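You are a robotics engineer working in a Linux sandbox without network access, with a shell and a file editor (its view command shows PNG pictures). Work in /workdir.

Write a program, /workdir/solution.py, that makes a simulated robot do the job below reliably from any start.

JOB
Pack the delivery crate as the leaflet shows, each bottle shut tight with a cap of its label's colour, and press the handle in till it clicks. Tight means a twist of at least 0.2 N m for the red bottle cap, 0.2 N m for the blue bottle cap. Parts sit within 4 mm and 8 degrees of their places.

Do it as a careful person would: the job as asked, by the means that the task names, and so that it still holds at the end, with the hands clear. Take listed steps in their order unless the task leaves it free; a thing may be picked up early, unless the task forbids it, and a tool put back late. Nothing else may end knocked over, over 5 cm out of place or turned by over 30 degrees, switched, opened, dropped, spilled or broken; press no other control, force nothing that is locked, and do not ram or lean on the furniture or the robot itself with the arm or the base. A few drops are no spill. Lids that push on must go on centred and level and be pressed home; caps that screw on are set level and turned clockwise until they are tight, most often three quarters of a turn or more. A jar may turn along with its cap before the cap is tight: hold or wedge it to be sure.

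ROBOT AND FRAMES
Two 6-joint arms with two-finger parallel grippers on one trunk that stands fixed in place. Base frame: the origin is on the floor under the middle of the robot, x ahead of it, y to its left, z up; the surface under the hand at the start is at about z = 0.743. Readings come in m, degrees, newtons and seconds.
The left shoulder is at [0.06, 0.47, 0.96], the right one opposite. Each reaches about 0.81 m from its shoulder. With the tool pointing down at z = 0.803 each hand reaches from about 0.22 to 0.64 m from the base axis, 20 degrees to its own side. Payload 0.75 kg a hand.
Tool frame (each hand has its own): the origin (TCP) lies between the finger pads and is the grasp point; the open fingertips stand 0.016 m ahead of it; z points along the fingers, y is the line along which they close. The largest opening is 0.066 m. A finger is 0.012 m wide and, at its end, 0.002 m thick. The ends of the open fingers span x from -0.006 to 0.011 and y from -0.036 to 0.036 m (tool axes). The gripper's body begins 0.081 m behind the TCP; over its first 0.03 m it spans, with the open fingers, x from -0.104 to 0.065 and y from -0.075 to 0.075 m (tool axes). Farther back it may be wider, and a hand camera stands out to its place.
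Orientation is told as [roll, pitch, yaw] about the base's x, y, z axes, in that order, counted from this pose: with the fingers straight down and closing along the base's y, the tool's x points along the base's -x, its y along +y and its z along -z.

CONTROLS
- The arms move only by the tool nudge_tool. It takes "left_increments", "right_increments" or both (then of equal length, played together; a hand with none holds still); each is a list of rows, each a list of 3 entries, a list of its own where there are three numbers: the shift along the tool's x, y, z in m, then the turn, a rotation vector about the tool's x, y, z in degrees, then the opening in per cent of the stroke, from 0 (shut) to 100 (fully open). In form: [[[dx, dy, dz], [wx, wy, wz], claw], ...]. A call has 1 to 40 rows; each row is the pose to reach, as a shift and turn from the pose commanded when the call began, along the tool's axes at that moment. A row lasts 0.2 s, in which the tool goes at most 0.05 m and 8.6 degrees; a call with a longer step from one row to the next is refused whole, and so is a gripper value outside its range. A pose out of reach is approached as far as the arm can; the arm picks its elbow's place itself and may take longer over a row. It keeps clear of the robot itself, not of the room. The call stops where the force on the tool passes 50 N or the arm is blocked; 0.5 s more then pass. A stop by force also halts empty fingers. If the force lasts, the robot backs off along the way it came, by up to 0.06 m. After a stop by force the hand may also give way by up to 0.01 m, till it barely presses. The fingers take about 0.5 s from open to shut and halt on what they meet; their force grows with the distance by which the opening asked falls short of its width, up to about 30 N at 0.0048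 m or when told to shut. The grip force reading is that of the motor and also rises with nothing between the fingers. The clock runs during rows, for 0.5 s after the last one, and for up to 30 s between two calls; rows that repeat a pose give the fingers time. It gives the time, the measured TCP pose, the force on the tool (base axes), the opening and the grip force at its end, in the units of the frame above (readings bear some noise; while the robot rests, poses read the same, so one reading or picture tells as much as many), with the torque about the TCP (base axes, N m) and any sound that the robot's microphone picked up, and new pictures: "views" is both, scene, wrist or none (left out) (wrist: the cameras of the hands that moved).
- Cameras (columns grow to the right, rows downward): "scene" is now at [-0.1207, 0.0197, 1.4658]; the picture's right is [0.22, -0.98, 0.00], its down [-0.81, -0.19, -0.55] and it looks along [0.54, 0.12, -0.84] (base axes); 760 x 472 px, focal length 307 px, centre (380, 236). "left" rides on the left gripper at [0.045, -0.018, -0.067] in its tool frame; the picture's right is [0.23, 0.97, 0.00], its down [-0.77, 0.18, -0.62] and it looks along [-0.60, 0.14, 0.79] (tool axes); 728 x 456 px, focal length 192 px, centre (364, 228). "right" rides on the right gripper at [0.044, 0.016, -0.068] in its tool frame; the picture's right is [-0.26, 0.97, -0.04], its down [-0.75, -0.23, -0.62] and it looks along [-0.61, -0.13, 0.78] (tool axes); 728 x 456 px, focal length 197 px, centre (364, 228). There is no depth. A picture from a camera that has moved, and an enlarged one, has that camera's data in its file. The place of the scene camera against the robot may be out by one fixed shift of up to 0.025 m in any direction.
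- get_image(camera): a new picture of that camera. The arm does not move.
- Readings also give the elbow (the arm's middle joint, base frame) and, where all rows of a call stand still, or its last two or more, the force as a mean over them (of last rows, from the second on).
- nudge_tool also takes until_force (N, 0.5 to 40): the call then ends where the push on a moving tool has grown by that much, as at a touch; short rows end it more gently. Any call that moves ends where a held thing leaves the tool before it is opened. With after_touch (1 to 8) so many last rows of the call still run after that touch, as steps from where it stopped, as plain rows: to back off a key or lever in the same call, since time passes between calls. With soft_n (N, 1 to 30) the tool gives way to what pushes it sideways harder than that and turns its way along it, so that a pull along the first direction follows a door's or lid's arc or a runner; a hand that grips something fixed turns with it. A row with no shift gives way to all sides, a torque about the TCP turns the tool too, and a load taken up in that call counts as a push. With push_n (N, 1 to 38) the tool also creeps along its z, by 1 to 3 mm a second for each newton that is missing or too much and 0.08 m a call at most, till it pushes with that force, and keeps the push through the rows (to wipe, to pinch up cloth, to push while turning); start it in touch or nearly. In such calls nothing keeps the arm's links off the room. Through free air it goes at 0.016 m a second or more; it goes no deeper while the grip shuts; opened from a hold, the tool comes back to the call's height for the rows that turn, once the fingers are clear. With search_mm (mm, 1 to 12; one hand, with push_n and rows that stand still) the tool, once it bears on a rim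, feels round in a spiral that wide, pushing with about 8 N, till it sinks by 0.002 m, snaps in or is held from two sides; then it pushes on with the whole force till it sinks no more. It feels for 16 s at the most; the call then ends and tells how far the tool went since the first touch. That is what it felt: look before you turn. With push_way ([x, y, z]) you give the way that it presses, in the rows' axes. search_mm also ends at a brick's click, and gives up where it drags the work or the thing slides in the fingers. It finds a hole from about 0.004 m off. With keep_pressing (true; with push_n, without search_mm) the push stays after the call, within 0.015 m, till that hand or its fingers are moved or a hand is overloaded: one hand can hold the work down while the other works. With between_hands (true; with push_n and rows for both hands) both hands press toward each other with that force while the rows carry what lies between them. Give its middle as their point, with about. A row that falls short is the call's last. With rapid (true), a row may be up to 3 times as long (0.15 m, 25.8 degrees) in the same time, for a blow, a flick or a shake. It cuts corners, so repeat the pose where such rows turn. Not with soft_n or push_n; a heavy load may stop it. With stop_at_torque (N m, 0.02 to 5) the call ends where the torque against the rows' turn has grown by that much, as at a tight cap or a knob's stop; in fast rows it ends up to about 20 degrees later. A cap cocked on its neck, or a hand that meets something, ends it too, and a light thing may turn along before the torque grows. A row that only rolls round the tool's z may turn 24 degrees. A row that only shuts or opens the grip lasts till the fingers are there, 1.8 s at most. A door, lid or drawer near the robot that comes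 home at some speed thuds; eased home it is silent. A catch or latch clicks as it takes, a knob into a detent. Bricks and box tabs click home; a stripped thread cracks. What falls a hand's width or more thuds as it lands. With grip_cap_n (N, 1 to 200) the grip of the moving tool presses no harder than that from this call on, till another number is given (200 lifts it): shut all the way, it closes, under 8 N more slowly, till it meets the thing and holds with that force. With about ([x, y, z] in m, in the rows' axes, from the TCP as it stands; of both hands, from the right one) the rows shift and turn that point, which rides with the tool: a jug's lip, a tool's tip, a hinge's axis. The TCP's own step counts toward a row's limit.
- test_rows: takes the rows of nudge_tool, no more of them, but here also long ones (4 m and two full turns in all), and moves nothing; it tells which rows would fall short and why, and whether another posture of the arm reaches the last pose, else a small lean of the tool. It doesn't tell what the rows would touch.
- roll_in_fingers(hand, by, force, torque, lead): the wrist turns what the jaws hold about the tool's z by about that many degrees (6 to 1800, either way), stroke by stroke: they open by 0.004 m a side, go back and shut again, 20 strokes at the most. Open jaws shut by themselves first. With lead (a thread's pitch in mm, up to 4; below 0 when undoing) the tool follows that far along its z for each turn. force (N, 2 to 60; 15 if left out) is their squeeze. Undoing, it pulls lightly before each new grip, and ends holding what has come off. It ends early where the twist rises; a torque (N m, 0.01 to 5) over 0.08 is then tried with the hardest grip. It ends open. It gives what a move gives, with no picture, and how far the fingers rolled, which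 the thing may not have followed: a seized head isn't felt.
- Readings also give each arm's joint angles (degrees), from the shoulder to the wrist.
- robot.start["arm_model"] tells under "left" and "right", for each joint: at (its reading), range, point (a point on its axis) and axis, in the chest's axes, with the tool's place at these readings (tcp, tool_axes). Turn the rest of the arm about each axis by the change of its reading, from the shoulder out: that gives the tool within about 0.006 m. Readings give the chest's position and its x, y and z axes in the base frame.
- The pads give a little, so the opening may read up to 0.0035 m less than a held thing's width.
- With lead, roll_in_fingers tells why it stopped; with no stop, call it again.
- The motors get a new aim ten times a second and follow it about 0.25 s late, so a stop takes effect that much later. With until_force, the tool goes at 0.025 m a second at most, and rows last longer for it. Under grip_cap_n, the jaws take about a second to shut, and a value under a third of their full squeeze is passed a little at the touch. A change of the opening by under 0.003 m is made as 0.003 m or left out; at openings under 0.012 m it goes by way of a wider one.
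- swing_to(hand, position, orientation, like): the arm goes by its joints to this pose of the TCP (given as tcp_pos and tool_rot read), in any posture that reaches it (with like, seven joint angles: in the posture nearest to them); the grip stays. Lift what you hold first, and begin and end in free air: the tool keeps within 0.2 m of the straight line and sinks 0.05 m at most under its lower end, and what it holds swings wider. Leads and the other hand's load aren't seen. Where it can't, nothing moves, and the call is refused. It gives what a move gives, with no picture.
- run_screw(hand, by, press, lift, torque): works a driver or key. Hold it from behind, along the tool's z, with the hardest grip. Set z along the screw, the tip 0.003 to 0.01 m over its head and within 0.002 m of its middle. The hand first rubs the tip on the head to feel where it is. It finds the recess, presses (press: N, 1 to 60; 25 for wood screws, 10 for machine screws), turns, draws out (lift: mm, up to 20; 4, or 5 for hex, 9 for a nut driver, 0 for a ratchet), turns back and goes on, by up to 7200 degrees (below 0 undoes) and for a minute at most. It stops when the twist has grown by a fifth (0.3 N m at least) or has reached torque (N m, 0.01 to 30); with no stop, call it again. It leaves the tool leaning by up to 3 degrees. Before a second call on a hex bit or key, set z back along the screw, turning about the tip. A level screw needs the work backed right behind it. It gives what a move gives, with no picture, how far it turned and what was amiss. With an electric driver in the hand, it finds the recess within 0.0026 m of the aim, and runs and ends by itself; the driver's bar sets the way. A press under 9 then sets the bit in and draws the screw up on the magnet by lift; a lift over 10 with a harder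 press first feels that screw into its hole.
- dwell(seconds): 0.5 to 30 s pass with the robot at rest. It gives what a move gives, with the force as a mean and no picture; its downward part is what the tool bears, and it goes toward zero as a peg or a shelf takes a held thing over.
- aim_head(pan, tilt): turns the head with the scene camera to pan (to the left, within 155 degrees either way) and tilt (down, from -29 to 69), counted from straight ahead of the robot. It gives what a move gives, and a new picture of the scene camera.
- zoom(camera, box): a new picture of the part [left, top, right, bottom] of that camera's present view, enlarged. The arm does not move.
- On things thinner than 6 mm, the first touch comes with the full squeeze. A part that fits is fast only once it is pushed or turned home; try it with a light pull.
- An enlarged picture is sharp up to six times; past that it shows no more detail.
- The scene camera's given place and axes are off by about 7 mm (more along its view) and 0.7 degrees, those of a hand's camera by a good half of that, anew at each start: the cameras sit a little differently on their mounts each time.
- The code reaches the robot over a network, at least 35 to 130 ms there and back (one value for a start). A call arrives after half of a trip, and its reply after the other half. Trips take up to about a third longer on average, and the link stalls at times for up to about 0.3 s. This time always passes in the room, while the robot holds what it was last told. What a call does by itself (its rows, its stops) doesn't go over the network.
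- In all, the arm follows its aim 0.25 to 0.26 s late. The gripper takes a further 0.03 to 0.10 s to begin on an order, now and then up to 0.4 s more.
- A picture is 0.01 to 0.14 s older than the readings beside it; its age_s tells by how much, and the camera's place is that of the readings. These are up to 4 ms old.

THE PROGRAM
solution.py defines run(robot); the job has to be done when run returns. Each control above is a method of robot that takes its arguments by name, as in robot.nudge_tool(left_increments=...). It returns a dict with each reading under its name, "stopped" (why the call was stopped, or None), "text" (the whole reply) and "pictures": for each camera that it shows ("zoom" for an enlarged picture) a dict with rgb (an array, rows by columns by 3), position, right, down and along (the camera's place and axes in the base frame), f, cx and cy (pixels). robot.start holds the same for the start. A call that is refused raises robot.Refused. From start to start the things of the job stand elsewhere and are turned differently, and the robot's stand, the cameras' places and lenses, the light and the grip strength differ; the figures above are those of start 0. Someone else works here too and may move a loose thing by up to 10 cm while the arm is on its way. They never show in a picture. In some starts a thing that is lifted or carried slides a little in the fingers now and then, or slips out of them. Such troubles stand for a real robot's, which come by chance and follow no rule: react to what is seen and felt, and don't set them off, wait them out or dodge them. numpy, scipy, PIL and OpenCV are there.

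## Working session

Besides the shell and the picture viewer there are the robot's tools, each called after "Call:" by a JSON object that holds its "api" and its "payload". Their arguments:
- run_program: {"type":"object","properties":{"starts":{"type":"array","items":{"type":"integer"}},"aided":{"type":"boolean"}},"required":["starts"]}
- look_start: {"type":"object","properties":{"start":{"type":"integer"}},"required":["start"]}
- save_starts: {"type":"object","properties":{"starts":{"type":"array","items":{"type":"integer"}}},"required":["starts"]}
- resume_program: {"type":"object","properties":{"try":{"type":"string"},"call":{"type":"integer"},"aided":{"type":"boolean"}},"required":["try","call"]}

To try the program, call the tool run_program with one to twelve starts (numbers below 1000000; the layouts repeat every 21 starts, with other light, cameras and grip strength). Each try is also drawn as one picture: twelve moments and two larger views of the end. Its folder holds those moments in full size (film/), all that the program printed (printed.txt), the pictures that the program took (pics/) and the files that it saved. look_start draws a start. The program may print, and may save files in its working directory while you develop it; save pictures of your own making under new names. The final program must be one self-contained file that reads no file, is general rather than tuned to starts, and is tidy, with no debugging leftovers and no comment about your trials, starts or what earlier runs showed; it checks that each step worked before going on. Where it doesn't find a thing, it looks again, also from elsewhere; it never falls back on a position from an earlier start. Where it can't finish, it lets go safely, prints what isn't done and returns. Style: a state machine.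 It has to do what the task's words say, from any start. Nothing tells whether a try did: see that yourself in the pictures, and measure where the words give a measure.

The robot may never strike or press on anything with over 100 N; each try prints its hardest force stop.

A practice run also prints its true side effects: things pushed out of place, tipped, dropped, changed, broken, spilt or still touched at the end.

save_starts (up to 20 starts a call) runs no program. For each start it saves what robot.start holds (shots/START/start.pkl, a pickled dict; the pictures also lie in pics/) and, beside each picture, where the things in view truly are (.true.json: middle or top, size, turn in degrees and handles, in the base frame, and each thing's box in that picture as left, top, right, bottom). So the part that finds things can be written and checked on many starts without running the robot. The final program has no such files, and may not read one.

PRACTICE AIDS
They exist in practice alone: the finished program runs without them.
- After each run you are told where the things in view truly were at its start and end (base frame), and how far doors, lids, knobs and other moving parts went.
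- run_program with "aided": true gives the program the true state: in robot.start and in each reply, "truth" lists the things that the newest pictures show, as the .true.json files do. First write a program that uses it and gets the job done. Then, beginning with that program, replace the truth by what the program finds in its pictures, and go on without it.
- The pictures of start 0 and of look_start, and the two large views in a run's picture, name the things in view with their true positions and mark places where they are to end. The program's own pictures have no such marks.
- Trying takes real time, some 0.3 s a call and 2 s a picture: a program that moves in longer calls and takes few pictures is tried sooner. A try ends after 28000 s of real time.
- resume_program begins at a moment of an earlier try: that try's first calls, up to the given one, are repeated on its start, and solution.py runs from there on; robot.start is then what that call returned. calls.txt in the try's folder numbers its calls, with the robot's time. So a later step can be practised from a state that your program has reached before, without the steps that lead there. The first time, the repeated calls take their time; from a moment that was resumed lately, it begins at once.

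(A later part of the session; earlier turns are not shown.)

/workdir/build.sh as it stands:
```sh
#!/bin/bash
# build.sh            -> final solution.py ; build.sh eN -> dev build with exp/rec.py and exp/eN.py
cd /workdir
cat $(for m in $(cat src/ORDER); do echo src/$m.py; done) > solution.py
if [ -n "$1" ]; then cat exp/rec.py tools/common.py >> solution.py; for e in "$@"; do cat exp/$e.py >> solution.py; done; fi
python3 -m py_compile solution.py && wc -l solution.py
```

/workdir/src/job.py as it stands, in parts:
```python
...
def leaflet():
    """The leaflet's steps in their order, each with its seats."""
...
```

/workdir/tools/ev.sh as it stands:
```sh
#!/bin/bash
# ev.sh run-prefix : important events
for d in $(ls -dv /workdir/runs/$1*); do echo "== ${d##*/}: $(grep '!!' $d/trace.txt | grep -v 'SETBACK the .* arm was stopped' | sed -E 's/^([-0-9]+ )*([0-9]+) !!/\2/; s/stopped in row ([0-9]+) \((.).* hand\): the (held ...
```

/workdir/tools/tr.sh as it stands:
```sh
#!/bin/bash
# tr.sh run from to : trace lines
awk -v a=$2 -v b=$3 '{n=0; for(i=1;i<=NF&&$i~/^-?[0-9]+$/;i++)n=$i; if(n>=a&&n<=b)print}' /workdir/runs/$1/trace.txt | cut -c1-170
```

Call:
{"api": "run_program", "payload": {"starts": [2001,2022,35007,777013,999998,4242], "aided": true}}

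```text
start 2001: the program ran to its end; ended at 11 s after 6 calls; force stops 0; side effects: none; picture: runs/041_start2001/film.png
truly, at the start (base frame, m): long divider middle [0.387, 0.356, 0.771], turned 93.0 degrees; short divider middle [0.328, 0.36, 0.776], turned 86.0 degrees; ice pack middle [0.493, 0.32, 0.793], turned 40.0 degrees; short divider middle [0.29, 0.363, 0.776], turned 86.0 degrees; ice pack middle [0.325, 0.065, 0.793], turned 100.0 degrees; black coffee bottle middle [0.437, 0.485, 0.813], turned 156.0 degrees; black coffee bottle middle [0.512, -0.068, 0.813], turned -90.0 degrees; milk coffee bottle middle [0.606, -0.103, 0.813], turned -138.0 degrees; milk coffee bottle middle [0.572, 0.047, 0.813], turned -161.0 degrees; red bottle cap middle [0.62, 0.227, 0.755], turned -71.0 degrees; red bottle cap middle [0.329, 0.019, 0.755], turned -78.0 degrees; blue bottle cap middle [0.291, 0.195, 0.755], turned 73.0 degrees; blue bottle cap middle [0.318, 0.12, 0.755], turned -116.0 degrees; carrying handle middle [0.325, -0.13, 0.756], turned -92.0 degrees; delivery crate middle [0.462, 0.162, 0.778], turned -55.0 degrees; red drip filter middle [0.397, -0.295, 0.778], turned -104.0 degrees
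truly, at the end (base frame, m): long divider middle [0.387, 0.356, 0.771], turned 93.0 degrees; short divider middle [0.328, 0.36, 0.776], turned 86.0 degrees; ice pack middle [0.493, 0.32, 0.793], turned 40.0 degrees; short divider middle [0.29, 0.363, 0.776], turned 86.0 degrees; ice pack middle [0.325, 0.065, 0.793], turned 100.0 degrees; black coffee bottle middle [0.437, 0.485, 0.813], turned 156.0 degrees; black coffee bottle middle [0.512, -0.068, 0.813], turned -90.0 degrees; milk coffee bottle middle [0.606, -0.103, 0.813], turned -138.0 degrees; milk coffee bottle middle [0.572, 0.047, 0.813], turned -161.0 degrees; red bottle cap middle [0.62, 0.227, 0.755], turned -71.0 degrees; red bottle cap middle [0.329, 0.019, 0.755], turned -78.0 degrees; blue bottle cap middle [0.291, 0.195, 0.755], turned 73.0 degrees; blue bottle cap middle [0.318, 0.12, 0.755], turned -116.0 degrees; carrying handle middle [0.325, -0.13, 0.756], turned -92.0 degrees; blue drip filter middle [0.275, -0.32, 0.778], turned -106.0 degrees; red drip filter middle [0.397, -0.295, 0.778], turned -104.0 degrees

start 2022: the program ran to its end; ended at 11 s after 6 calls; force stops 0; side effects: none; picture: runs/041_start2022/film.png
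truly, at the start (base frame, m): long divider middle [0.387, 0.356, 0.771], turned 93.0 degrees; short divider middle [0.328, 0.36, 0.776], turned 86.0 degrees; ice pack middle [0.493, 0.32, 0.793], turned 40.0 degrees; short divider middle [0.29, 0.363, 0.776], turned 86.0 degrees; ice pack middle [0.325, 0.065, 0.793], turned 100.0 degrees; black coffee bottle middle [0.437, 0.485, 0.813], turned 156.0 degrees; black coffee bottle middle [0.512, -0.068, 0.813], turned -90.0 degrees; milk coffee bottle middle [0.606, -0.104, 0.813], turned -138.0 degrees; milk coffee bottle middle [0.572, 0.047, 0.813], turned -161.0 degrees; red bottle cap middle [0.62, 0.227, 0.755], turned -71.0 degrees; red bottle cap middle [0.329, 0.019, 0.755], turned -78.0 degrees; blue bottle cap middle [0.291, 0.195, 0.755], turned 73.0 degrees; blue bottle cap middle [0.318, 0.119, 0.755], turned -116.0 degrees; carrying handle middle [0.325, -0.13, 0.756], turned -92.0 degrees; delivery crate middle [0.462, 0.162, 0.778], turned -55.0 degrees; slotted stand middle [0.328, 0.36, 0.756], turned -94.0 degrees
truly, at the end (base frame, m): long divider middle [0.387, 0.356, 0.771], turned 93.0 degrees; short divider middle [0.328, 0.36, 0.776], turned 86.0 degrees; ice pack middle [0.493, 0.32, 0.793], turned 40.0 degrees; short divider middle [0.29, 0.363, 0.776], turned 86.0 degrees; ice pack middle [0.325, 0.065, 0.793], turned 100.0 degrees; black coffee bottle middle [0.437, 0.485, 0.813], turned 156.0 degrees; black coffee bottle middle [0.512, -0.068, 0.813], turned -90.0 degrees; milk coffee bottle middle [0.606, -0.104, 0.813], turned -138.0 degrees; milk coffee bottle middle [0.572, 0.047, 0.813], turned -161.0 degrees; red bottle cap middle [0.62, 0.227, 0.755], turned -71.0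 degrees; red bottle cap middle [0.329, 0.019, 0.755], turned -78.0 degrees; blue bottle cap middle [0.291, 0.195, 0.755], turned 73.0 degrees; blue bottle cap middle [0.318, 0.119, 0.755], turned -116.0 degrees; carrying handle middle [0.325, -0.13, 0.756], turned -92.0 degrees; blue drip filter middle [0.275, -0.32, 0.778], turned -106.0 degrees; red drip filter middle [0.397, -0.295, 0.778], turned -104.0 degrees

start 35007: the program ran to its end; ended at 11 s after 6 calls; force stops 0; side effects: none; picture: runs/041_start35007/film.png
truly, at the start (base frame, m): long divider middle [0.394, 0.233, 0.775], turned -102.0 degrees; short divider middle [0.354, 0.241, 0.775], turned 78.0 degrees; ice pack middle [0.482, 0.371, 0.792], turned -169.0 degrees; short divider middle [0.314, 0.249, 0.775], turned -102.0 degrees; ice pack middle [0.618, 0.081, 0.792], turned -132.0 degrees; black coffee bottle middle [0.655, 0.202, 0.814], turned -157.0 degrees; black coffee bottle middle [0.603, 0.273, 0.814], turned -136.0 degrees; milk coffee bottle middle [0.663, -0.086, 0.814], turned 57.0 degrees; milk coffee bottle middle [0.534, -0.224, 0.814], turned 103.0 degrees; red bottle cap middle [0.541, 0.193, 0.752], turned -50.0 degrees; red bottle cap middle [0.357, 0.447, 0.752], turned -148.0 degrees; blue bottle cap middle [0.37, -0.092, 0.752], turned -2.0 degrees; blue bottle cap middle [0.345, -0.036, 0.752], turned -106.0 degrees; carrying handle middle [0.393, -0.231, 0.754], turned -95.0 degrees; delivery crate middle [0.481, 0.056, 0.777], turned -91.0 degrees; slotted stand middle [0.354, 0.241, 0.754], turned -102.0 degrees
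truly, at the end (base frame, m): long divider middle [0.394, 0.233, 0.775], turned -102.0 degrees; short divider middle [0.354, 0.241, 0.775], turned 78.0 degrees; ice pack middle [0.482, 0.371, 0.792], turned -169.0 degrees; short divider middle [0.314, 0.249, 0.775], turned -102.0 degrees; ice pack middle [0.618, 0.081, 0.792], turned -132.0 degrees; black coffee bottle middle [0.655, 0.202, 0.814], turned -157.0 degrees; black coffee bottle middle [0.603, 0.273, 0.814], turned -136.0 degrees; milk coffee bottle middle [0.663, -0.086, 0.814], turned 57.0 degrees; milk coffee bottle middle [0.534, -0.224, 0.814], turned 103.0 degrees; red bottle cap middle [0.541, 0.193, 0.752], turned -50.0 degrees; red bottle cap middle [0.357, 0.447, 0.752], turned -148.0 degrees; blue bottle cap middle [0.37, -0.092, 0.752], turned -2.0 degrees; blue bottle cap middle [0.345, -0.036, 0.752], turned -106.0 degrees; carrying handle middle [0.393, -0.231, 0.754], turned -95.0 degrees; blue drip filter middle [0.316, -0.397, 0.773], turned -96.0 degrees; red drip filter middle [0.436, -0.393, 0.773], turned -91.0 degrees

start 777013: the program ran to its end; ended at 10 s after 6 calls; force stops 0; side effects: none; picture: runs/041_start777013/film.png
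truly, at the start (base frame, m): long divider middle [0.374, 0.257, 0.763], turned 66.0 degrees; short divider middle [0.34, 0.272, 0.763], turned 66.0 degrees; ice pack middle [0.471, -0.261, 0.779], turned -177.0 degrees; short divider middle [0.306, 0.287, 0.763], turned 66.0 degrees; ice pack middle [0.452, 0.275, 0.779], turned -159.0 degrees; black coffee bottle middle [0.543, -0.028, 0.798], turned -1.0 degrees; black coffee bottle middle [0.505, 0.141, 0.798], turned 169.0 degrees; milk coffee bottle middle [0.319, 0.448, 0.798], turned -81.0 degrees; milk coffee bottle middle [0.6, -0.118, 0.798], turned 107.0 degrees; red bottle cap middle [0.258, 0.124, 0.742], turned 146.0 degrees; red bottle cap middle [0.292, 0.075, 0.742], turned -81.0 degrees; blue bottle cap middle [0.212, -0.029, 0.742], turned -57.0 degrees; carrying handle middle [0.399, -0.132, 0.743], turned -86.0 degrees; delivery crate middle [0.393, 0.085, 0.765], turned -83.0 degrees; slotted stand middle [0.34, 0.272, 0.743], turned -114.0 degrees; red drip filter middle [0.407, -0.355, 0.763], turned -76.0 degrees
truly, at the end (base frame, m): long divider middle [0.374, 0.257, 0.763], turned 66.0 degrees; short divider middle [0.34, 0.272, 0.763], turned 66.0 degrees; ice pack middle [0.471, -0.261, 0.779], turned -177.0 degrees; short divider middle [0.306, 0.287, 0.763], turned 66.0 degrees; ice pack middle [0.452, 0.275, 0.779], turned -159.0 degrees; black coffee bottle middle [0.543, -0.028, 0.798], turned -1.0 degrees; black coffee bottle middle [0.505, 0.141, 0.798], turned 169.0 degrees; milk coffee bottle middle [0.319, 0.448, 0.798], turned -81.0 degrees; milk coffee bottle middle [0.6, -0.118, 0.798], turned 107.0 degrees; red bottle cap middle [0.258, 0.124, 0.742], turned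 146.0 degrees; red bottle cap middle [0.292, 0.075, 0.742], turned -81.0 degrees; blue bottle cap middle [0.205, 0.234, 0.742], turned -52.0 degrees; blue bottle cap middle [0.212, -0.029, 0.742], turned -57.0 degrees; carrying handle middle [0.399, -0.132, 0.743], turned -86.0 degrees; red drip filter middle [0.407, -0.355, 0.763], turned -76.0 degrees; blue drip filter middle [0.264, -0.379, 0.763], turned -116.0 degrees

start 999998: the program ran to its end; ended at 10 s after 6 calls; force stops 0; side effects: none; picture: runs/041_start999998/film.png
truly, at the start (base frame, m): long divider middle [0.475, 0.278, 0.762], turned 86.0 degrees; short divider middle [0.438, 0.281, 0.762], turned 86.0 degrees; ice pack middle [0.632, -0.346, 0.778], turned -88.0 degrees; short divider middle [0.4, 0.284, 0.762], turned 86.0 degrees; ice pack middle [0.712, 0.17, 0.778], turned 34.0 degrees; black coffee bottle middle [0.594, 0.364, 0.798], turned -125.0 degrees; black coffee bottle middle [0.677, -0.262, 0.798], turned -1.0 degrees; milk coffee bottle middle [0.357, -0.048, 0.798], turned 81.0 degrees; milk coffee bottle middle [0.597, -0.11, 0.798], turned -151.0 degrees; red bottle cap middle [0.314, 0.047, 0.741], turned 90.0 degrees; red bottle cap middle [0.608, 0.252, 0.741], turned -152.0 degrees; blue bottle cap middle [0.547, -0.204, 0.741], turned 83.0 degrees; blue bottle cap middle [0.356, 0.114, 0.741], turned -172.0 degrees; carrying handle middle [0.345, -0.208, 0.742], turned -95.0 degrees; delivery crate middle [0.5, 0.073, 0.764], turned -92.0 degrees; slotted stand middle [0.438, 0.281, 0.742], turned -94.0 degrees
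truly, at the end (base frame, m): long divider middle [0.475, 0.278, 0.762], turned 86.0 degrees; short divider middle [0.438, 0.281, 0.762], turned 86.0 degrees; ice pack middle [0.632, -0.346, 0.778], turned -88.0 degrees; short divider middle [0.4, 0.284, 0.762], turned 86.0 degrees; ice pack middle [0.712, 0.17, 0.778], turned 34.0 degrees; black coffee bottle middle [0.594, 0.364, 0.798], turned -125.0 degrees; black coffee bottle middle [0.677, -0.262, 0.798], turned -1.0 degrees; milk coffee bottle middle [0.357, -0.048, 0.798], turned 81.0 degrees; milk coffee bottle middle [0.597, -0.11, 0.798], turned -151.0 degrees; red bottle cap middle [0.314, 0.047, 0.741], turned 90.0 degrees; red bottle cap middle [0.608, 0.252, 0.741], turned -152.0 degrees; blue bottle cap middle [0.547, -0.204, 0.741], turned 83.0 degrees; blue bottle cap middle [0.356, 0.114, 0.741], turned -172.0 degrees; carrying handle middle [0.345, -0.208, 0.742], turned -95.0 degrees; red drip filter middle [0.378, -0.384, 0.76], turned -100.0 degrees; blue drip filter middle [0.275, -0.366, 0.76], turned -100.0 degrees

start 4242: the program ran to its end; ended at 10 s after 6 calls; force stops 0; side effects: none; picture: runs/041_start4242/film.png
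truly, at the start (base frame, m): long divider middle [0.394, 0.233, 0.775], turned -102.0 degrees; short divider middle [0.354, 0.241, 0.775], turned 78.0 degrees; ice pack middle [0.482, 0.371, 0.792], turned -169.0 degrees; short divider middle [0.314, 0.249, 0.775], turned -102.0 degrees; ice pack middle [0.618, 0.081, 0.792], turned -132.0 degrees; black coffee bottle middle [0.655, 0.202, 0.814], turned -157.0 degrees; black coffee bottle middle [0.603, 0.273, 0.814], turned -136.0 degrees; milk coffee bottle middle [0.663, -0.086, 0.814], turned 57.0 degrees; milk coffee bottle middle [0.534, -0.224, 0.814], turned 103.0 degrees; red bottle cap middle [0.541, 0.193, 0.752], turned -50.0 degrees; red bottle cap middle [0.357, 0.447, 0.752], turned -148.0 degrees; blue bottle cap middle [0.37, -0.092, 0.752], turned -2.0 degrees; blue bottle cap middle [0.345, -0.036, 0.752], turned -106.0 degrees; carrying handle middle [0.393, -0.231, 0.754], turned -95.0 degrees; delivery crate middle [0.481, 0.056, 0.777], turned -91.0 degrees; slotted stand middle [0.354, 0.241, 0.754], turned -102.0 degrees
truly, at the end (base frame, m): long divider middle [0.394, 0.233, 0.775], turned -102.0 degrees; short divider middle [0.354, 0.241, 0.775], turned 78.0 degrees; ice pack middle [0.482, 0.371, 0.792], turned -169.0 degrees; short divider middle [0.314, 0.249, 0.775], turned -102.0 degrees; ice pack middle [0.618, 0.081, 0.792], turned -132.0 degrees; black coffee bottle middle [0.655, 0.202, 0.814], turned -157.0 degrees; black coffee bottle middle [0.603, 0.273, 0.814], turned -136.0 degrees; milk coffee bottle middle [0.663, -0.086, 0.814], turned 57.0 degrees; milk coffee bottle middle [0.534, -0.224, 0.814], turned 103.0 degrees; red bottle cap middle [0.541, 0.193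, 0.752], turned -50.0 degrees; red bottle cap middle [0.357, 0.447, 0.752], turned -148.0 degrees; blue bottle cap middle [0.37, -0.092, 0.752], turned -2.0 degrees; blue bottle cap middle [0.345, -0.036, 0.752], turned -106.0 degrees; carrying handle middle [0.393, -0.231, 0.754], turned -95.0 degrees; blue drip filter middle [0.316, -0.397, 0.773], turned -96.0 degrees; red drip filter middle [0.436, -0.393, 0.773], turned -91.0 degrees
```

```bash
cd /workdir; python3 - <<'E'
import cv2,glob,numpy as np
ims=[]
for f in sorted(glob.glob('runs/041_*/leaflet.png')):
    im=cv2.imread(f); ims.append(im[60:400,60:660])
cv2.imwrite('tmp/k1.png',np.vstack([np.hstack(ims[:3]),np.hstack(ims[3:])]))
E
```

```text
(no output)
```

View /workdir/tmp/k1.png

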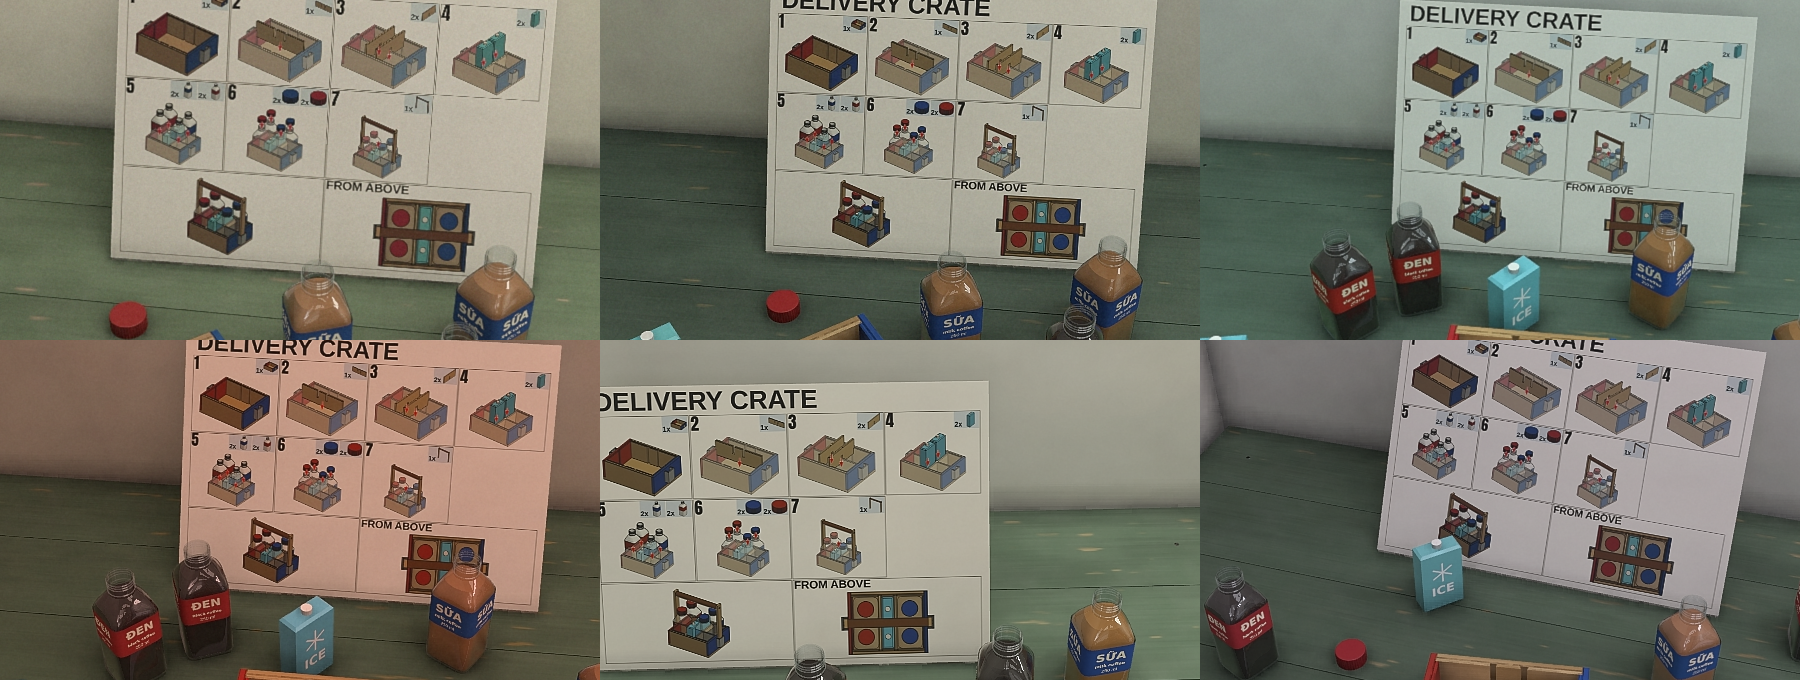

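```bash
cd /workdir; rm -rf runs/03[5-9]_*/pics runs/04[01]_*/pics; ./build.sh trace e11
```

```text
2388 solution.py
```

Call:
{"api": "run_program", "payload": {"starts": [35007,999998,2022,1011,1012,1016,1018,1020], "aided": true}}

```text
start 35007: the program ran to its end; ended at 1087 s after 1020 calls; force stops 0; side effects: none; picture: runs/042_start35007/film.png
truly, at the start (base frame, m): long divider middle [0.394, 0.233, 0.775], turned -102.0 degrees; short divider middle [0.354, 0.241, 0.775], turned 78.0 degrees; ice pack middle [0.482, 0.371, 0.792], turned -169.0 degrees; short divider middle [0.314, 0.249, 0.775], turned -102.0 degrees; ice pack middle [0.618, 0.081, 0.792], turned -132.0 degrees; black coffee bottle middle [0.655, 0.202, 0.814], turned -157.0 degrees; black coffee bottle middle [0.603, 0.273, 0.814], turned -136.0 degrees; milk coffee bottle middle [0.663, -0.086, 0.814], turned 57.0 degrees; milk coffee bottle middle [0.534, -0.224, 0.814], turned 103.0 degrees; red bottle cap middle [0.541, 0.193, 0.752], turned -50.0 degrees; red bottle cap middle [0.357, 0.447, 0.752], turned -148.0 degrees; blue bottle cap middle [0.37, -0.092, 0.752], turned -2.0 degrees; blue bottle cap middle [0.345, -0.036, 0.752], turned -106.0 degrees; carrying handle middle [0.393, -0.231, 0.754], turned -95.0 degrees; delivery crate middle [0.481, 0.056, 0.777], turned -91.0 degrees; slotted stand middle [0.354, 0.241, 0.754], turned -102.0 degrees
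truly, at the end (base frame, m): long divider middle [0.482, 0.055, 0.779], turned -91.0 degrees; short divider middle [0.481, 0.039, 0.779], turned 178.0 degrees; ice pack middle [0.513, 0.055, 0.803], turned -93.0 degrees; ice pack middle [0.45, 0.057, 0.803], turned -92.0 degrees; black coffee bottle middle [0.451, 0.106, 0.824], turned 175.0 degrees; black coffee bottle middle [0.514, 0.104, 0.824], turned 177.0 degrees; milk coffee bottle middle [0.447, 0.008, 0.824], turned 88.0 degrees; milk coffee bottle middle [0.512, 0.006, 0.824], turned 87.0 degrees; red bottle cap middle [0.514, 0.104, 0.889], turned -73.0 degrees; red bottle cap middle [0.451, 0.106, 0.889], turned -143.0 degrees; blue bottle cap middle [0.447, 0.008, 0.889], turned -113.0 degrees; blue bottle cap middle [0.512, 0.006, 0.889], turned 153.0 degrees; carrying handle middle [0.481, 0.056, 0.86], turned 89.0 degrees; blue drip filter middle [0.316, -0.397, 0.773], turned -96.0 degrees; red drip filter middle [0.436, -0.393, 0.773], turned -91.0 degrees; gold filter lid middle [0.33, -0.493, 0.758], turned -96.0 degrees
the blue cap is tight at 0.60 N m
the blue cap is tight at 0.74 N m
the red cap is tight at 0.82 N m
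the red cap is tight at 0.70 N m
the handle has clicked in
the crate is packed

start 999998: the program ran to its end; ended at 1176 s after 1032 calls; force stops 0; side effects: none; picture: runs/042_start999998/film.png
truly, at the start (base frame, m): long divider middle [0.475, 0.278, 0.762], turned 86.0 degrees; short divider middle [0.438, 0.281, 0.762], turned 86.0 degrees; ice pack middle [0.632, -0.346, 0.778], turned -88.0 degrees; short divider middle [0.4, 0.284, 0.762], turned 86.0 degrees; ice pack middle [0.712, 0.17, 0.778], turned 34.0 degrees; black coffee bottle middle [0.594, 0.364, 0.798], turned -125.0 degrees; black coffee bottle middle [0.677, -0.262, 0.798], turned -1.0 degrees; milk coffee bottle middle [0.357, -0.048, 0.798], turned 81.0 degrees; milk coffee bottle middle [0.597, -0.11, 0.798], turned -151.0 degrees; red bottle cap middle [0.314, 0.047, 0.741], turned 90.0 degrees; red bottle cap middle [0.608, 0.252, 0.741], turned -152.0 degrees; blue bottle cap middle [0.547, -0.204, 0.741], turned 83.0 degrees; blue bottle cap middle [0.356, 0.114, 0.741], turned -172.0 degrees; carrying handle middle [0.345, -0.208, 0.742], turned -95.0 degrees; delivery crate middle [0.5, 0.073, 0.764], turned -92.0 degrees; slotted stand middle [0.438, 0.281, 0.742], turned -94.0 degrees
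truly, at the end (base frame, m): long divider middle [0.501, 0.072, 0.766], turned 88.0 degrees; short divider middle [0.5, 0.057, 0.766], turned 178.0 degrees; ice pack middle [0.471, 0.074, 0.787], turned -92.0 degrees; ice pack middle [0.531, 0.072, 0.787], turned 88.0 degrees; black coffee bottle middle [0.532, 0.117, 0.807], turned 176.0 degrees; black coffee bottle middle [0.473, 0.119, 0.807], turned 85.0 degrees; milk coffee bottle middle [0.528, 0.026, 0.807], turned 88.0 degrees; milk coffee bottle middle [0.469, 0.029, 0.807], turned 176.0 degrees; red bottle cap middle [0.532, 0.117, 0.867], turned 79.0 degrees; red bottle cap middle [0.473, 0.119, 0.867], turned 122.0 degrees; blue bottle cap middle [0.469, 0.029, 0.867], turned 103.0 degrees; blue bottle cap middle [0.528, 0.026, 0.867], turned 46.0 degrees; carrying handle middle [0.501, 0.073, 0.84], turned 88.0 degrees; red drip filter middle [0.378, -0.384, 0.76], turned -100.0 degrees; blue drip filter middle [0.275, -0.366, 0.76], turned -100.0 degrees; blue filter lid middle [0.347, -0.507, 0.747], turned -72.0 degrees
the blue cap is tight at 0.68 N m
the blue cap is tight at 0.52 N m
the red cap is tight at 0.65 N m
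the red cap is tight at 0.58 N m
the handle has clicked in
the crate is packed

start 2022: the program ran to its end; ended at 1093 s after 967 calls; force stops 0; side effects: none; picture: runs/042_start2022/film.png
truly, at the start (base frame, m): long divider middle [0.387, 0.356, 0.771], turned 93.0 degrees; short divider middle [0.328, 0.36, 0.776], turned 86.0 degrees; ice pack middle [0.493, 0.32, 0.793], turned 40.0 degrees; short divider middle [0.29, 0.363, 0.776], turned 86.0 degrees; ice pack middle [0.325, 0.065, 0.793], turned 100.0 degrees; black coffee bottle middle [0.437, 0.485, 0.813], turned 156.0 degrees; black coffee bottle middle [0.512, -0.068, 0.813], turned -90.0 degrees; milk coffee bottle middle [0.606, -0.104, 0.813], turned -138.0 degrees; milk coffee bottle middle [0.572, 0.047, 0.813], turned -161.0 degrees; red bottle cap middle [0.62, 0.227, 0.755], turned -71.0 degrees; red bottle cap middle [0.329, 0.019, 0.755], turned -78.0 degrees; blue bottle cap middle [0.291, 0.195, 0.755], turned 73.0 degrees; blue bottle cap middle [0.318, 0.119, 0.755], turned -116.0 degrees; carrying handle middle [0.325, -0.13, 0.756], turned -92.0 degrees; delivery crate middle [0.462, 0.162, 0.778], turned -55.0 degrees; slotted stand middle [0.328, 0.36, 0.756], turned -94.0 degrees
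truly, at the end (base frame, m): ice pack middle [0.486, 0.178, 0.802], turned 125.0 degrees; ice pack middle [0.437, 0.145, 0.802], turned 125.0 degrees; black coffee bottle middle [0.46, 0.216, 0.822], turned 123.0 degrees; black coffee bottle middle [0.412, 0.182, 0.822], turned -148.0 degrees; milk coffee bottle middle [0.464, 0.107, 0.822], turned -147.0 degrees; milk coffee bottle middle [0.513, 0.141, 0.822], turned -145.0 degrees; red bottle cap middle [0.412, 0.182, 0.883], turned 154.0 degrees; red bottle cap middle [0.46, 0.216, 0.883], turned 178.0 degrees; blue bottle cap middle [0.464, 0.107, 0.883], turned -165.0 degrees; blue bottle cap middle [0.513, 0.141, 0.883], turned -155.0 degrees; carrying handle middle [0.462, 0.162, 0.856], turned 125.0 degrees; blue drip filter middle [0.275, -0.32, 0.778], turned -106.0 degrees; slotted stand middle [0.325, 0.361, 0.756], turned -93.0 degrees; red drip filter middle [0.397, -0.295, 0.778], turned -104.0 degrees; gold filter lid middle [0.288, -0.437, 0.761], turned -126.0 degrees; blue filter lid middle [0.413, -0.45, 0.761], turned -131.0 degrees
the blue cap is tight at 0.58 N m
the blue cap is tight at 0.66 N m
the red cap is tight at 0.51 N m
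the red cap is tight at 0.52 N m
the handle has clicked in
the crate is packed

start 1011: the program ran to its end; ended at 1040 s after 1008 calls; force stops 0; side effects: none; picture: runs/042_start1011/film.png
truly, at the start (base frame, m): long divider middle [0.355, 0.293, 0.77], turned 79.0 degrees; short divider middle [0.316, 0.301, 0.77], turned 79.0 degrees; ice pack middle [0.47, 0.313, 0.787], turned -149.0 degrees; short divider middle [0.278, 0.309, 0.77], turned -101.0 degrees; ice pack middle [0.527, 0.448, 0.787], turned 4.0 degrees; black coffee bottle middle [0.463, -0.052, 0.808], turned -69.0 degrees; black coffee bottle middle [0.615, -0.177, 0.808], turned 80.0 degrees; milk coffee bottle middle [0.309, 0.004, 0.808], turned -90.0 degrees; milk coffee bottle middle [0.595, 0.062, 0.808], turned 12.0 degrees; red bottle cap middle [0.246, -0.008, 0.748], turned -90.0 degrees; red bottle cap middle [0.252, 0.063, 0.748], turned -83.0 degrees; blue bottle cap middle [0.266, 0.194, 0.748], turned -89.0 degrees; blue bottle cap middle [0.406, 0.389, 0.748], turned -165.0 degrees; carrying handle middle [0.312, -0.161, 0.75], turned -92.0 degrees; slotted stand middle [0.316, 0.301, 0.75], turned -101.0 degrees; delivery crate middle [0.46, 0.152, 0.772], turned -43.0 degrees
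truly, at the end (base frame, m): short divider middle [0.472, 0.142, 0.774], turned -133.0 degrees; ice pack middle [0.481, 0.177, 0.797], turned -43.0 degrees; ice pack middle [0.438, 0.131, 0.797], turned -43.0 degrees; black coffee bottle middle [0.447, 0.209, 0.818], turned -136.0 degrees; black coffee bottle middle [0.404, 0.164, 0.818], turned 133.0 degrees; milk coffee bottle middle [0.515, 0.144, 0.818], turned -45.0 degrees; milk coffee bottle middle [0.473, 0.098, 0.818], turned 45.0 degrees; red bottle cap middle [0.404, 0.164, 0.881], turned -151.0 degrees; red bottle cap middle [0.447, 0.209, 0.881], turned -116.0 degrees; blue bottle cap middle [0.473, 0.098, 0.881], turned -33.0 degrees; blue bottle cap middle [0.515, 0.144, 0.881], turned -13.0 degrees; carrying handle middle [0.46, 0.154, 0.852], turned 137.0 degrees; red drip filter middle [0.388, -0.344, 0.771], turned -89.0 degrees; blue drip filter middle [0.248, -0.362, 0.771], turned -94.0 degrees; gold filter lid middle [0.3, -0.446, 0.754], turned -89.0 degrees; blue filter lid middle [0.413, -0.445, 0.754], turned -62.0 degrees
the blue cap is tight at 0.82 N m
the blue cap is tight at 0.77 N m
the red cap is tight at 0.75 N m
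the red cap is tight at 0.74 N m
the handle has clicked in
the crate is packed

start 1012: the program ran to its end; ended at 1238 s after 1205 calls; force stops 0; side effects: none; picture: runs/042_start1012/film.png
truly, at the start (base frame, m): long divider middle [0.424, 0.323, 0.76], turned 70.0 degrees; short divider middle [0.388, 0.336, 0.76], turned 70.0 degrees; ice pack middle [0.502, 0.262, 0.776], turned 41.0 degrees; short divider middle [0.352, 0.348, 0.76], turned 70.0 degrees; ice pack middle [0.284, 0.052, 0.776], turned -94.0 degrees; black coffee bottle middle [0.608, 0.093, 0.796], turned -150.0 degrees; black coffee bottle middle [0.565, -0.094, 0.796], turned -27.0 degrees; milk coffee bottle middle [0.545, -0.251, 0.796], turned -129.0 degrees; milk coffee bottle middle [0.51, 0.376, 0.796], turned -178.0 degrees; red bottle cap middle [0.303, 0.003, 0.739], turned 6.0 degrees; red bottle cap middle [0.348, 0.098, 0.739], turned -20.0 degrees; blue bottle cap middle [0.358, 0.236, 0.739], turned -92.0 degrees; blue bottle cap middle [0.55, -0.017, 0.739], turned -2.0 degrees; carrying handle middle [0.383, -0.224, 0.74], turned -97.0 degrees; slotted stand middle [0.388, 0.336, 0.74], turned -110.0 degrees; delivery crate middle [0.463, 0.086, 0.762], turned -113.0 degrees
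truly, at the end (base frame, m): ice pack middle [0.489, 0.072, 0.786], turned 61.0 degrees; ice pack middle [0.437, 0.101, 0.786], turned -119.0 degrees; black coffee bottle middle [0.511, 0.113, 0.806], turned -121.0 degrees; black coffee bottle middle [0.459, 0.142, 0.806], turned -31.0 degrees; milk coffee bottle middle [0.415, 0.062, 0.806], turned -32.0 degrees; milk coffee bottle middle [0.467, 0.033, 0.806], turned 150.0 degrees; red bottle cap middle [0.459, 0.142, 0.866], turned -109.0 degrees; red bottle cap middle [0.511, 0.113, 0.866], turned 164.0 degrees; blue bottle cap middle [0.467, 0.033, 0.866], turned 31.0 degrees; blue bottle cap middle [0.415, 0.062, 0.866], turned -149.0 degrees; carrying handle middle [0.462, 0.088, 0.839], turned -119.0 degrees; red drip filter middle [0.383, -0.38, 0.758], turned -94.0 degrees; blue drip filter middle [0.259, -0.371, 0.758], turned -85.0 degrees; slotted stand middle [0.384, 0.338, 0.74], turned -109.0 degrees; gold filter lid middle [0.266, -0.471, 0.745], turned -88.0 degrees; blue filter lid middle [0.388, -0.491, 0.745], turned -87.0 degrees
the blue cap is tight at 0.44 N m
the red cap is tight at 0.46 N m
the blue cap is tight at 0.51 N m
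the red cap is tight at 0.50 N m
the handle has clicked in
the crate is packed

start 1016: the program ran to its end; ended at 750 s after 675 calls; force stops 0; side effects: crate blue0 cap is still touched; picture: runs/042_start1016/film.png
truly, at the start (base frame, m): long divider middle [0.474, 0.322, 0.766], turned -110.0 degrees; short divider middle [0.435, 0.336, 0.766], turned 70.0 degrees; ice pack middle [0.686, 0.198, 0.784], turned -112.0 degrees; short divider middle [0.396, 0.35, 0.766], turned -110.0 degrees; ice pack middle [0.651, 0.297, 0.784], turned 4.0 degrees; black coffee bottle middle [0.655, -0.054, 0.806], turned 112.0 degrees; black coffee bottle middle [0.546, -0.164, 0.806], turned -92.0 degrees; milk coffee bottle middle [0.632, 0.035, 0.806], turned -133.0 degrees; milk coffee bottle middle [0.325, -0.023, 0.806], turned -104.0 degrees; red bottle cap middle [0.63, 0.152, 0.743], turned 143.0 degrees; red bottle cap middle [0.368, 0.163, 0.743], turned -96.0 degrees; blue bottle cap middle [0.283, -0.087, 0.743], turned -35.0 degrees; blue bottle cap middle [0.373, 0.074, 0.743], turned -50.0 degrees; carrying handle middle [0.391, -0.19, 0.744], turned -103.0 degrees; delivery crate middle [0.496, 0.079, 0.768], turned -97.0 degrees; slotted stand middle [0.435, 0.336, 0.744], turned -110.0 degrees
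truly, at the end (base frame, m): ice pack middle [0.527, 0.095, 0.794], turned -106.0 degrees; ice pack middle [0.465, 0.113, 0.794], turned 73.0 degrees; black coffee bottle middle [0.477, 0.162, 0.816], turned 74.0 degrees; black coffee bottle middle [0.541, 0.144, 0.816], turned -15.0 degrees; milk coffee bottle middle [0.452, 0.065, 0.816], turned 165.0 degrees; milk coffee bottle middle [0.514, 0.048, 0.816], turned -15.0 degrees; red bottle cap middle [0.322, 0.252, 0.743], turned 0.0 degrees; red bottle cap middle [0.368, 0.163, 0.743], turned -96.0 degrees; blue bottle cap middle [0.281, -0.089, 0.768], turned -35.0 degrees; blue bottle cap middle [0.373, 0.074, 0.743], turned -50.0 degrees; carrying handle middle [0.391, -0.19, 0.744], turned -103.0 degrees; blue drip filter middle [0.288, -0.349, 0.765], turned -114.0 degrees; delivery crate middle [0.495, 0.104, 0.768], turned -106.0 degrees; red drip filter middle [0.421, -0.374, 0.765], turned -72.0 degrees; gold filter lid middle [0.269, -0.437, 0.748], turned -70.0 degrees; blue filter lid middle [0.411, -0.502, 0.748], turned -69.0 degrees
sink: the short divider does not go home
bring: the left arm has no free way
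bring: the left arm has no free way
bring: the left arm has no free way
bring: the left arm has no free way
bring: the left arm has no free way
bring: the left arm has no free way
bring: the left arm has no free way
bring: the left arm has no free way
bring: the left arm has no free way
not done: red cap, red cap, blue cap, blue cap, handle

start 1018: the program ran to its end; ended at 1399 s after 1294 calls; force stops 0; side effects: none; picture: runs/042_start1018/film.png
truly, at the start (base frame, m): long divider middle [0.411, 0.226, 0.764], turned 107.0 degrees; short divider middle [0.371, 0.214, 0.764], turned 107.0 degrees; ice pack middle [0.539, -0.299, 0.782], turned 54.0 degrees; short divider middle [0.331, 0.202, 0.764], turned 107.0 degrees; ice pack middle [0.66, -0.049, 0.782], turned -20.0 degrees; black coffee bottle middle [0.679, 0.199, 0.804], turned 3.0 degrees; black coffee bottle middle [0.655, -0.159, 0.804], turned -79.0 degrees; milk coffee bottle middle [0.656, -0.295, 0.804], turned 8.0 degrees; milk coffee bottle middle [0.527, 0.284, 0.804], turned -117.0 degrees; red bottle cap middle [0.517, 0.175, 0.74], turned -153.0 degrees; red bottle cap middle [0.324, 0.03, 0.74], turned -179.0 degrees; blue bottle cap middle [0.369, -0.098, 0.74], turned -91.0 degrees; blue bottle cap middle [0.51, -0.133, 0.74], turned 111.0 degrees; carrying handle middle [0.392, -0.264, 0.742], turned -85.0 degrees; delivery crate middle [0.527, 0.017, 0.766], turned -117.0 degrees; slotted stand middle [0.371, 0.214, 0.742], turned -73.0 degrees
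truly, at the end (base frame, m): ice pack middle [0.558, 0.003, 0.792], turned 62.0 degrees; ice pack middle [0.499, 0.035, 0.792], turned 63.0 degrees; black coffee bottle middle [0.523, 0.078, 0.814], turned -31.0 degrees; black coffee bottle middle [0.58, 0.048, 0.814], turned 61.0 degrees; milk coffee bottle middle [0.534, -0.041, 0.814], turned 61.0 degrees; milk coffee bottle middle [0.477, -0.011, 0.814], turned 149.0 degrees; red bottle cap middle [0.523, 0.078, 0.88], turned 78.0 degrees; red bottle cap middle [0.58, 0.048, 0.88], turned 98.0 degrees; blue bottle cap middle [0.534, -0.041, 0.88], turned 171.0 degrees; blue bottle cap middle [0.477, -0.011, 0.88], turned -65.0 degrees; carrying handle middle [0.528, 0.019, 0.85], turned 63.0 degrees; blue drip filter middle [0.337, -0.426, 0.76], turned -92.0 degrees; red drip filter middle [0.442, -0.43, 0.76], turned -92.0 degrees; gold filter lid middle [0.295, -0.542, 0.746], turned -145.0 degrees; slotted stand middle [0.37, 0.214, 0.742], turned -74.0 degrees; blue filter lid middle [0.467, -0.524, 0.746], turned -129.0 degrees
the red cap is tight at 0.57 N m
the blue cap is tight at 0.56 N m
the blue cap is tight at 0.87 N m
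the red cap is tight at 0.62 N m
the handle has clicked in
the crate is packed

start 1020: the program ran to its end; ended at 745 s after 736 calls; force stops 0; side effects: none; picture: runs/042_start1020/film.png
truly, at the start (base frame, m): long divider middle [0.374, 0.38, 0.776], turned 111.0 degrees; short divider middle [0.356, 0.368, 0.776], turned 114.0 degrees; ice pack middle [0.632, 0.025, 0.791], turned 63.0 degrees; short divider middle [0.322, 0.353, 0.776], turned 114.0 degrees; ice pack middle [0.474, 0.329, 0.791], turned -61.0 degrees; black coffee bottle middle [0.703, 0.23, 0.811], turned -156.0 degrees; black coffee bottle middle [0.367, 0.205, 0.811], turned 56.0 degrees; milk coffee bottle middle [0.544, 0.431, 0.811], turned -170.0 degrees; milk coffee bottle middle [0.659, -0.115, 0.811], turned -73.0 degrees; red bottle cap middle [0.447, -0.029, 0.755], turned 130.0 degrees; red bottle cap middle [0.404, 0.054, 0.755], turned -4.0 degrees; blue bottle cap middle [0.684, 0.096, 0.755], turned -81.0 degrees; blue bottle cap middle [0.367, 0.002, 0.755], turned -71.0 degrees; carrying handle middle [0.468, -0.17, 0.756], turned -83.0 degrees; slotted stand middle [0.356, 0.368, 0.756], turned -66.0 degrees; delivery crate middle [0.53, 0.194, 0.778], turned -116.0 degrees
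truly, at the end (base frame, m): long divider middle [0.528, 0.196, 0.779], turned 62.0 degrees; short divider middle [0.521, 0.182, 0.779], turned 152.0 degrees; ice pack middle [0.504, 0.209, 0.801], turned 62.0 degrees; short divider middle [0.535, 0.21, 0.779], turned 152.0 degrees; ice pack middle [0.554, 0.183, 0.801], turned -118.0 degrees; black coffee bottle middle [0.524, 0.249, 0.82], turned 152.0 degrees; black coffee bottle middle [0.575, 0.222, 0.82], turned 59.0 degrees; milk coffee bottle middle [0.533, 0.143, 0.82], turned 149.0 degrees; milk coffee bottle middle [0.482, 0.169, 0.82], turned -28.0 degrees; red bottle cap middle [0.447, -0.029, 0.755], turned 130.0 degrees; red bottle cap middle [0.575, 0.222, 0.879], turned -4.0 degrees; blue bottle cap middle [0.684, 0.096, 0.755], turned -81.0 degrees; blue bottle cap middle [0.533, 0.143, 0.879], turned -85.0 degrees; carrying handle middle [0.468, -0.17, 0.756], turned -83.0 degrees; slotted stand middle [0.354, 0.367, 0.756], turned -66.0 degrees; blue drip filter middle [0.449, -0.32, 0.775], turned -83.0 degrees
the blue cap is tight at 0.70 N m
the red cap is tight at 0.73 N m
plan: no hand can bring the blue cap
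plan: no hand can bring the blue cap
plan: no hand can bring the blue cap
plan: no hand can bring the blue cap
plan: no hand can bring the blue cap
plan: no hand can bring the blue cap
not done: red cap, blue cap, handle
```

```bash
cd /workdir; rm -rf runs/042_*/pics; bash tools/ev.sh 042 | cut -c1-330; grep -h "APPROACH" runs/042_start1020/trace.txt | cut -c1-70; bash tools/tr.sh 042_start1016 120 215 | grep -v -E 'SINK|ENTER' | cut -c1-130; bash tools/tr.sh 042_start1016 645 668 | cut -c1-130
```

```text
== 042_start1011: 143 shifted SD [-3.4 0.7 0]|987 snap |1008 end 1423s cpu 182s 327 MB undone 0|
== 042_start1012: 157 shifted SD [-3.2 1.6 0]|1184 snap |1205 end 1848s cpu 231s 355 MB undone 0|
== 042_start1016: 236 SB short divider does not go home|454 shifted RB [3.3 -1.4 0]|667 SB left arm has no free way|668 SB left arm has no free way|669 SB left arm has no free way|670 SB left arm has no free way|671 SB left arm has no free way|672 SB left arm has no free way|673 SB left arm has no free way|674 SB left arm has no
== 042_start1018: 1273 snap |1294 end 1924s cpu 213s 321 MB undone 0|
== 042_start1020: 710 SETBACK no hand can bring the blue cap|718 SETBACK no hand can bring the blue cap|721 SETBACK no hand can bring the blue cap|724 SETBACK no hand can bring the blue cap|727 SETBACK no hand can bring the blue cap|730 SETBACK no hand can bring the blue cap|736 end 1020s cpu 155s 320 MB undone 3|
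== 042_start2022: 155 shifted SD [-3.1 -0.5 0]|946 snap |967 end 1463s cpu 184s 341 MB undone 0|
== 042_start35007: 189 shifted RB [-2.5 2.6 0]|999 snap |1020 end 1513s cpu 226s 359 MB undone 0|
== 042_start999998: 1011 snap |1032 end 1498s cpu 178s 363 MB undone 0|
56 APPROACH left LD cost 2.3 open 14 tilt 0 0 (0, 0, 10)
99 APPROACH left SD cost 1.4 open 30 tilt 0 0 (17, 0, 10)
142 APPROACH left SD cost 1.2 open 42 tilt 0 0 (-17, 0, 10)
185 APPROACH left IP cost 0.5 open 48 tilt 10 10 (0, 30.8, 10)
228 APPROACH left IP cost 4.8 open 48 tilt 40 40 table
258 APPROACH left IP cost 0.5 open 48 tilt 10 10 (0, -30.8, 10)
301 APPROACH left BB cost 0.6 open 64 tilt 10 10 (48, 30.8, 10)
344 APPROACH left RB cost 0.5 open 64 tilt 10 10 (-48, 30.8, 10)
387 APPROACH right BB cost 3.5 open 64 tilt 40 40 table
419 APPROACH left BB cost 0.4 open 64 tilt 10 10 (48, -30.8, 10)
464 APPROACH left RB cost 1.5 open 64 tilt 30 30 (-48, -30.8, 10)
508 APPROACH left BC cost 1.7 open 66 tilt 10 10 (0, 0, 127)
602 APPROACH left RC cost 1.6 open 66 tilt 10 10 (0, 0, 127)
123 fit 0.83 ok off [-0.8 0.4 -0.2 -0.3 0.3 0.2]
123 RELEASE
130 fit 0.84 ok off [-0.9 -0.2 0 0 0 0.2]
130 PLAN
134 APPROACH left SD cost 1.2 open 30 tilt 10 10 (17, 0, 10)
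140 fit 0.97 ok 
140 GRASP
142 shut 5.2
147 fit 0.94 ok 
147 BRING
148 move off [-0.8 0.2 74.2 0 0 -0.5] F [1 0 2] w 5.2
152 fit 0.89 ok off [-0.3 0.6 75.4 -0.1 0.4 -0.6]
153 move off [1.8 0 71.0 0 -2.3 0.1] F [-4 4 0] w 5.2
154 move off [2.1 0 63.2 -0.1 -2.5 0.1] F [0 -1 2] w 5.2
155 move off [0.1 -0.2 45.6 -0.3 -0.2 0] F [6 -6 -2] w 5.2
159 fit 0.86 ok off [0.4 -0.4 45.8 -0.2 -0.3 -0.1]
160 move off [0.3 -0.1 29.6 0 0.1 0.1] F [1 -1 1] w 5.2
161 move off [0.4 -0.1 13.3 -0.1 -0.1 -0.2] F [1 -1 1] w 5.2
162 move off [0.2 -0.3 0.1 -0.2 -0.1 -0.1] F [-2 3 5] w 5.2
163 move off [-0.1 0.1 0 -0.1 0 -0.2] F [-1 1 10] w 5.2
167 fit 0.78 ok off [0.3 0.5 -0.2 0 0.2 -0.2]
167 RELEASE
174 fit 0.89 ok off [0.1 0.1 -0.2 0 0 0.2]
174 PLAN
178 APPROACH left SD cost 1.0 open 42 tilt 10 10 (-17, 0, 10)
184 fit 0.97 ok SD[0.7 1.3 -0.5 0 0 -0.7] 
184 GRASP
186 shut 5.2
191 fit 0.95 ok 
191 BRING
192 move off [1.6 -0.8 70.8 -0.4 -0.2 -0.1] F [-2 2 0] w 5.2
196 fit 0.94 ok off [2.3 -0.5 71.3 -0.4 0.2 -0.1]
197 move off [1.6 0.9 71.3 -0.1 -2.2 0.3] F [-4 4 0] w 5.2
198 move off [2.9 0.5 63.8 -0.1 -2.3 -0.1] F [0 0 1] w 5.2
199 move off [-0.4 -0.5 46.1 -0.1 -0.1 -0.2] F [4 -5 -1] w 5.2
203 fit 0.91 ok off [0.2 -0.4 46.5 -0.1 -0.3 -0.2]
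204 move off [0.3 -0.4 29.9 -0.2 -0.4 -0.2] F [1 -1 2] w 5.2
205 move off [0.3 -0.3 13.9 -0.2 -0.3 -0.2] F [1 0 1] w 5.2
206 move off [-0.8 0.4 -0.1 0 0.1 -0.1] F [1 1 6] w 5.2
207 move off [-0.9 0.4 -0.2 0.1 0.2 0] F [-2 0 11] w 5.2
211 fit 0.73 ERR [-3 -10 6] SD[0.8 0 4.3 0 0.1 0] trim [0.8 -11.3 -2.2] off [0.8 10.8 6.1 -0.1 0.3 0.3]
212 move off [2.4 7.0 9.2 0 -0.1 -0.4] F [5 -6 -3] w 5.2
213 move off [0.8 6.9 6.1 0.3 0.2 -0.5] F [-3 0 10] w 5.2
651 fit 0.72 ok RB[-0.9 1.0 -0.6 0 0 0] off [-0.9 1.0 -0.6 0 0 0]
651 PLAN
654 APPROACH left BC cost 2.0 open 66 tilt 20 20 (0, 0, 127)
660 fit 0.96 ok 
660 GRASP
662 shut 36.0
667 fit 1.00 ok BC[1.5 -1.0 0.1 0.2 -0.1 0] 
667 BRING
667 !! SETBACK the left arm has no free way
667 RECOVER
668 shut 36.0
668 BRING
668 !! SETBACK the left arm has no free way
668 RECOVER
```

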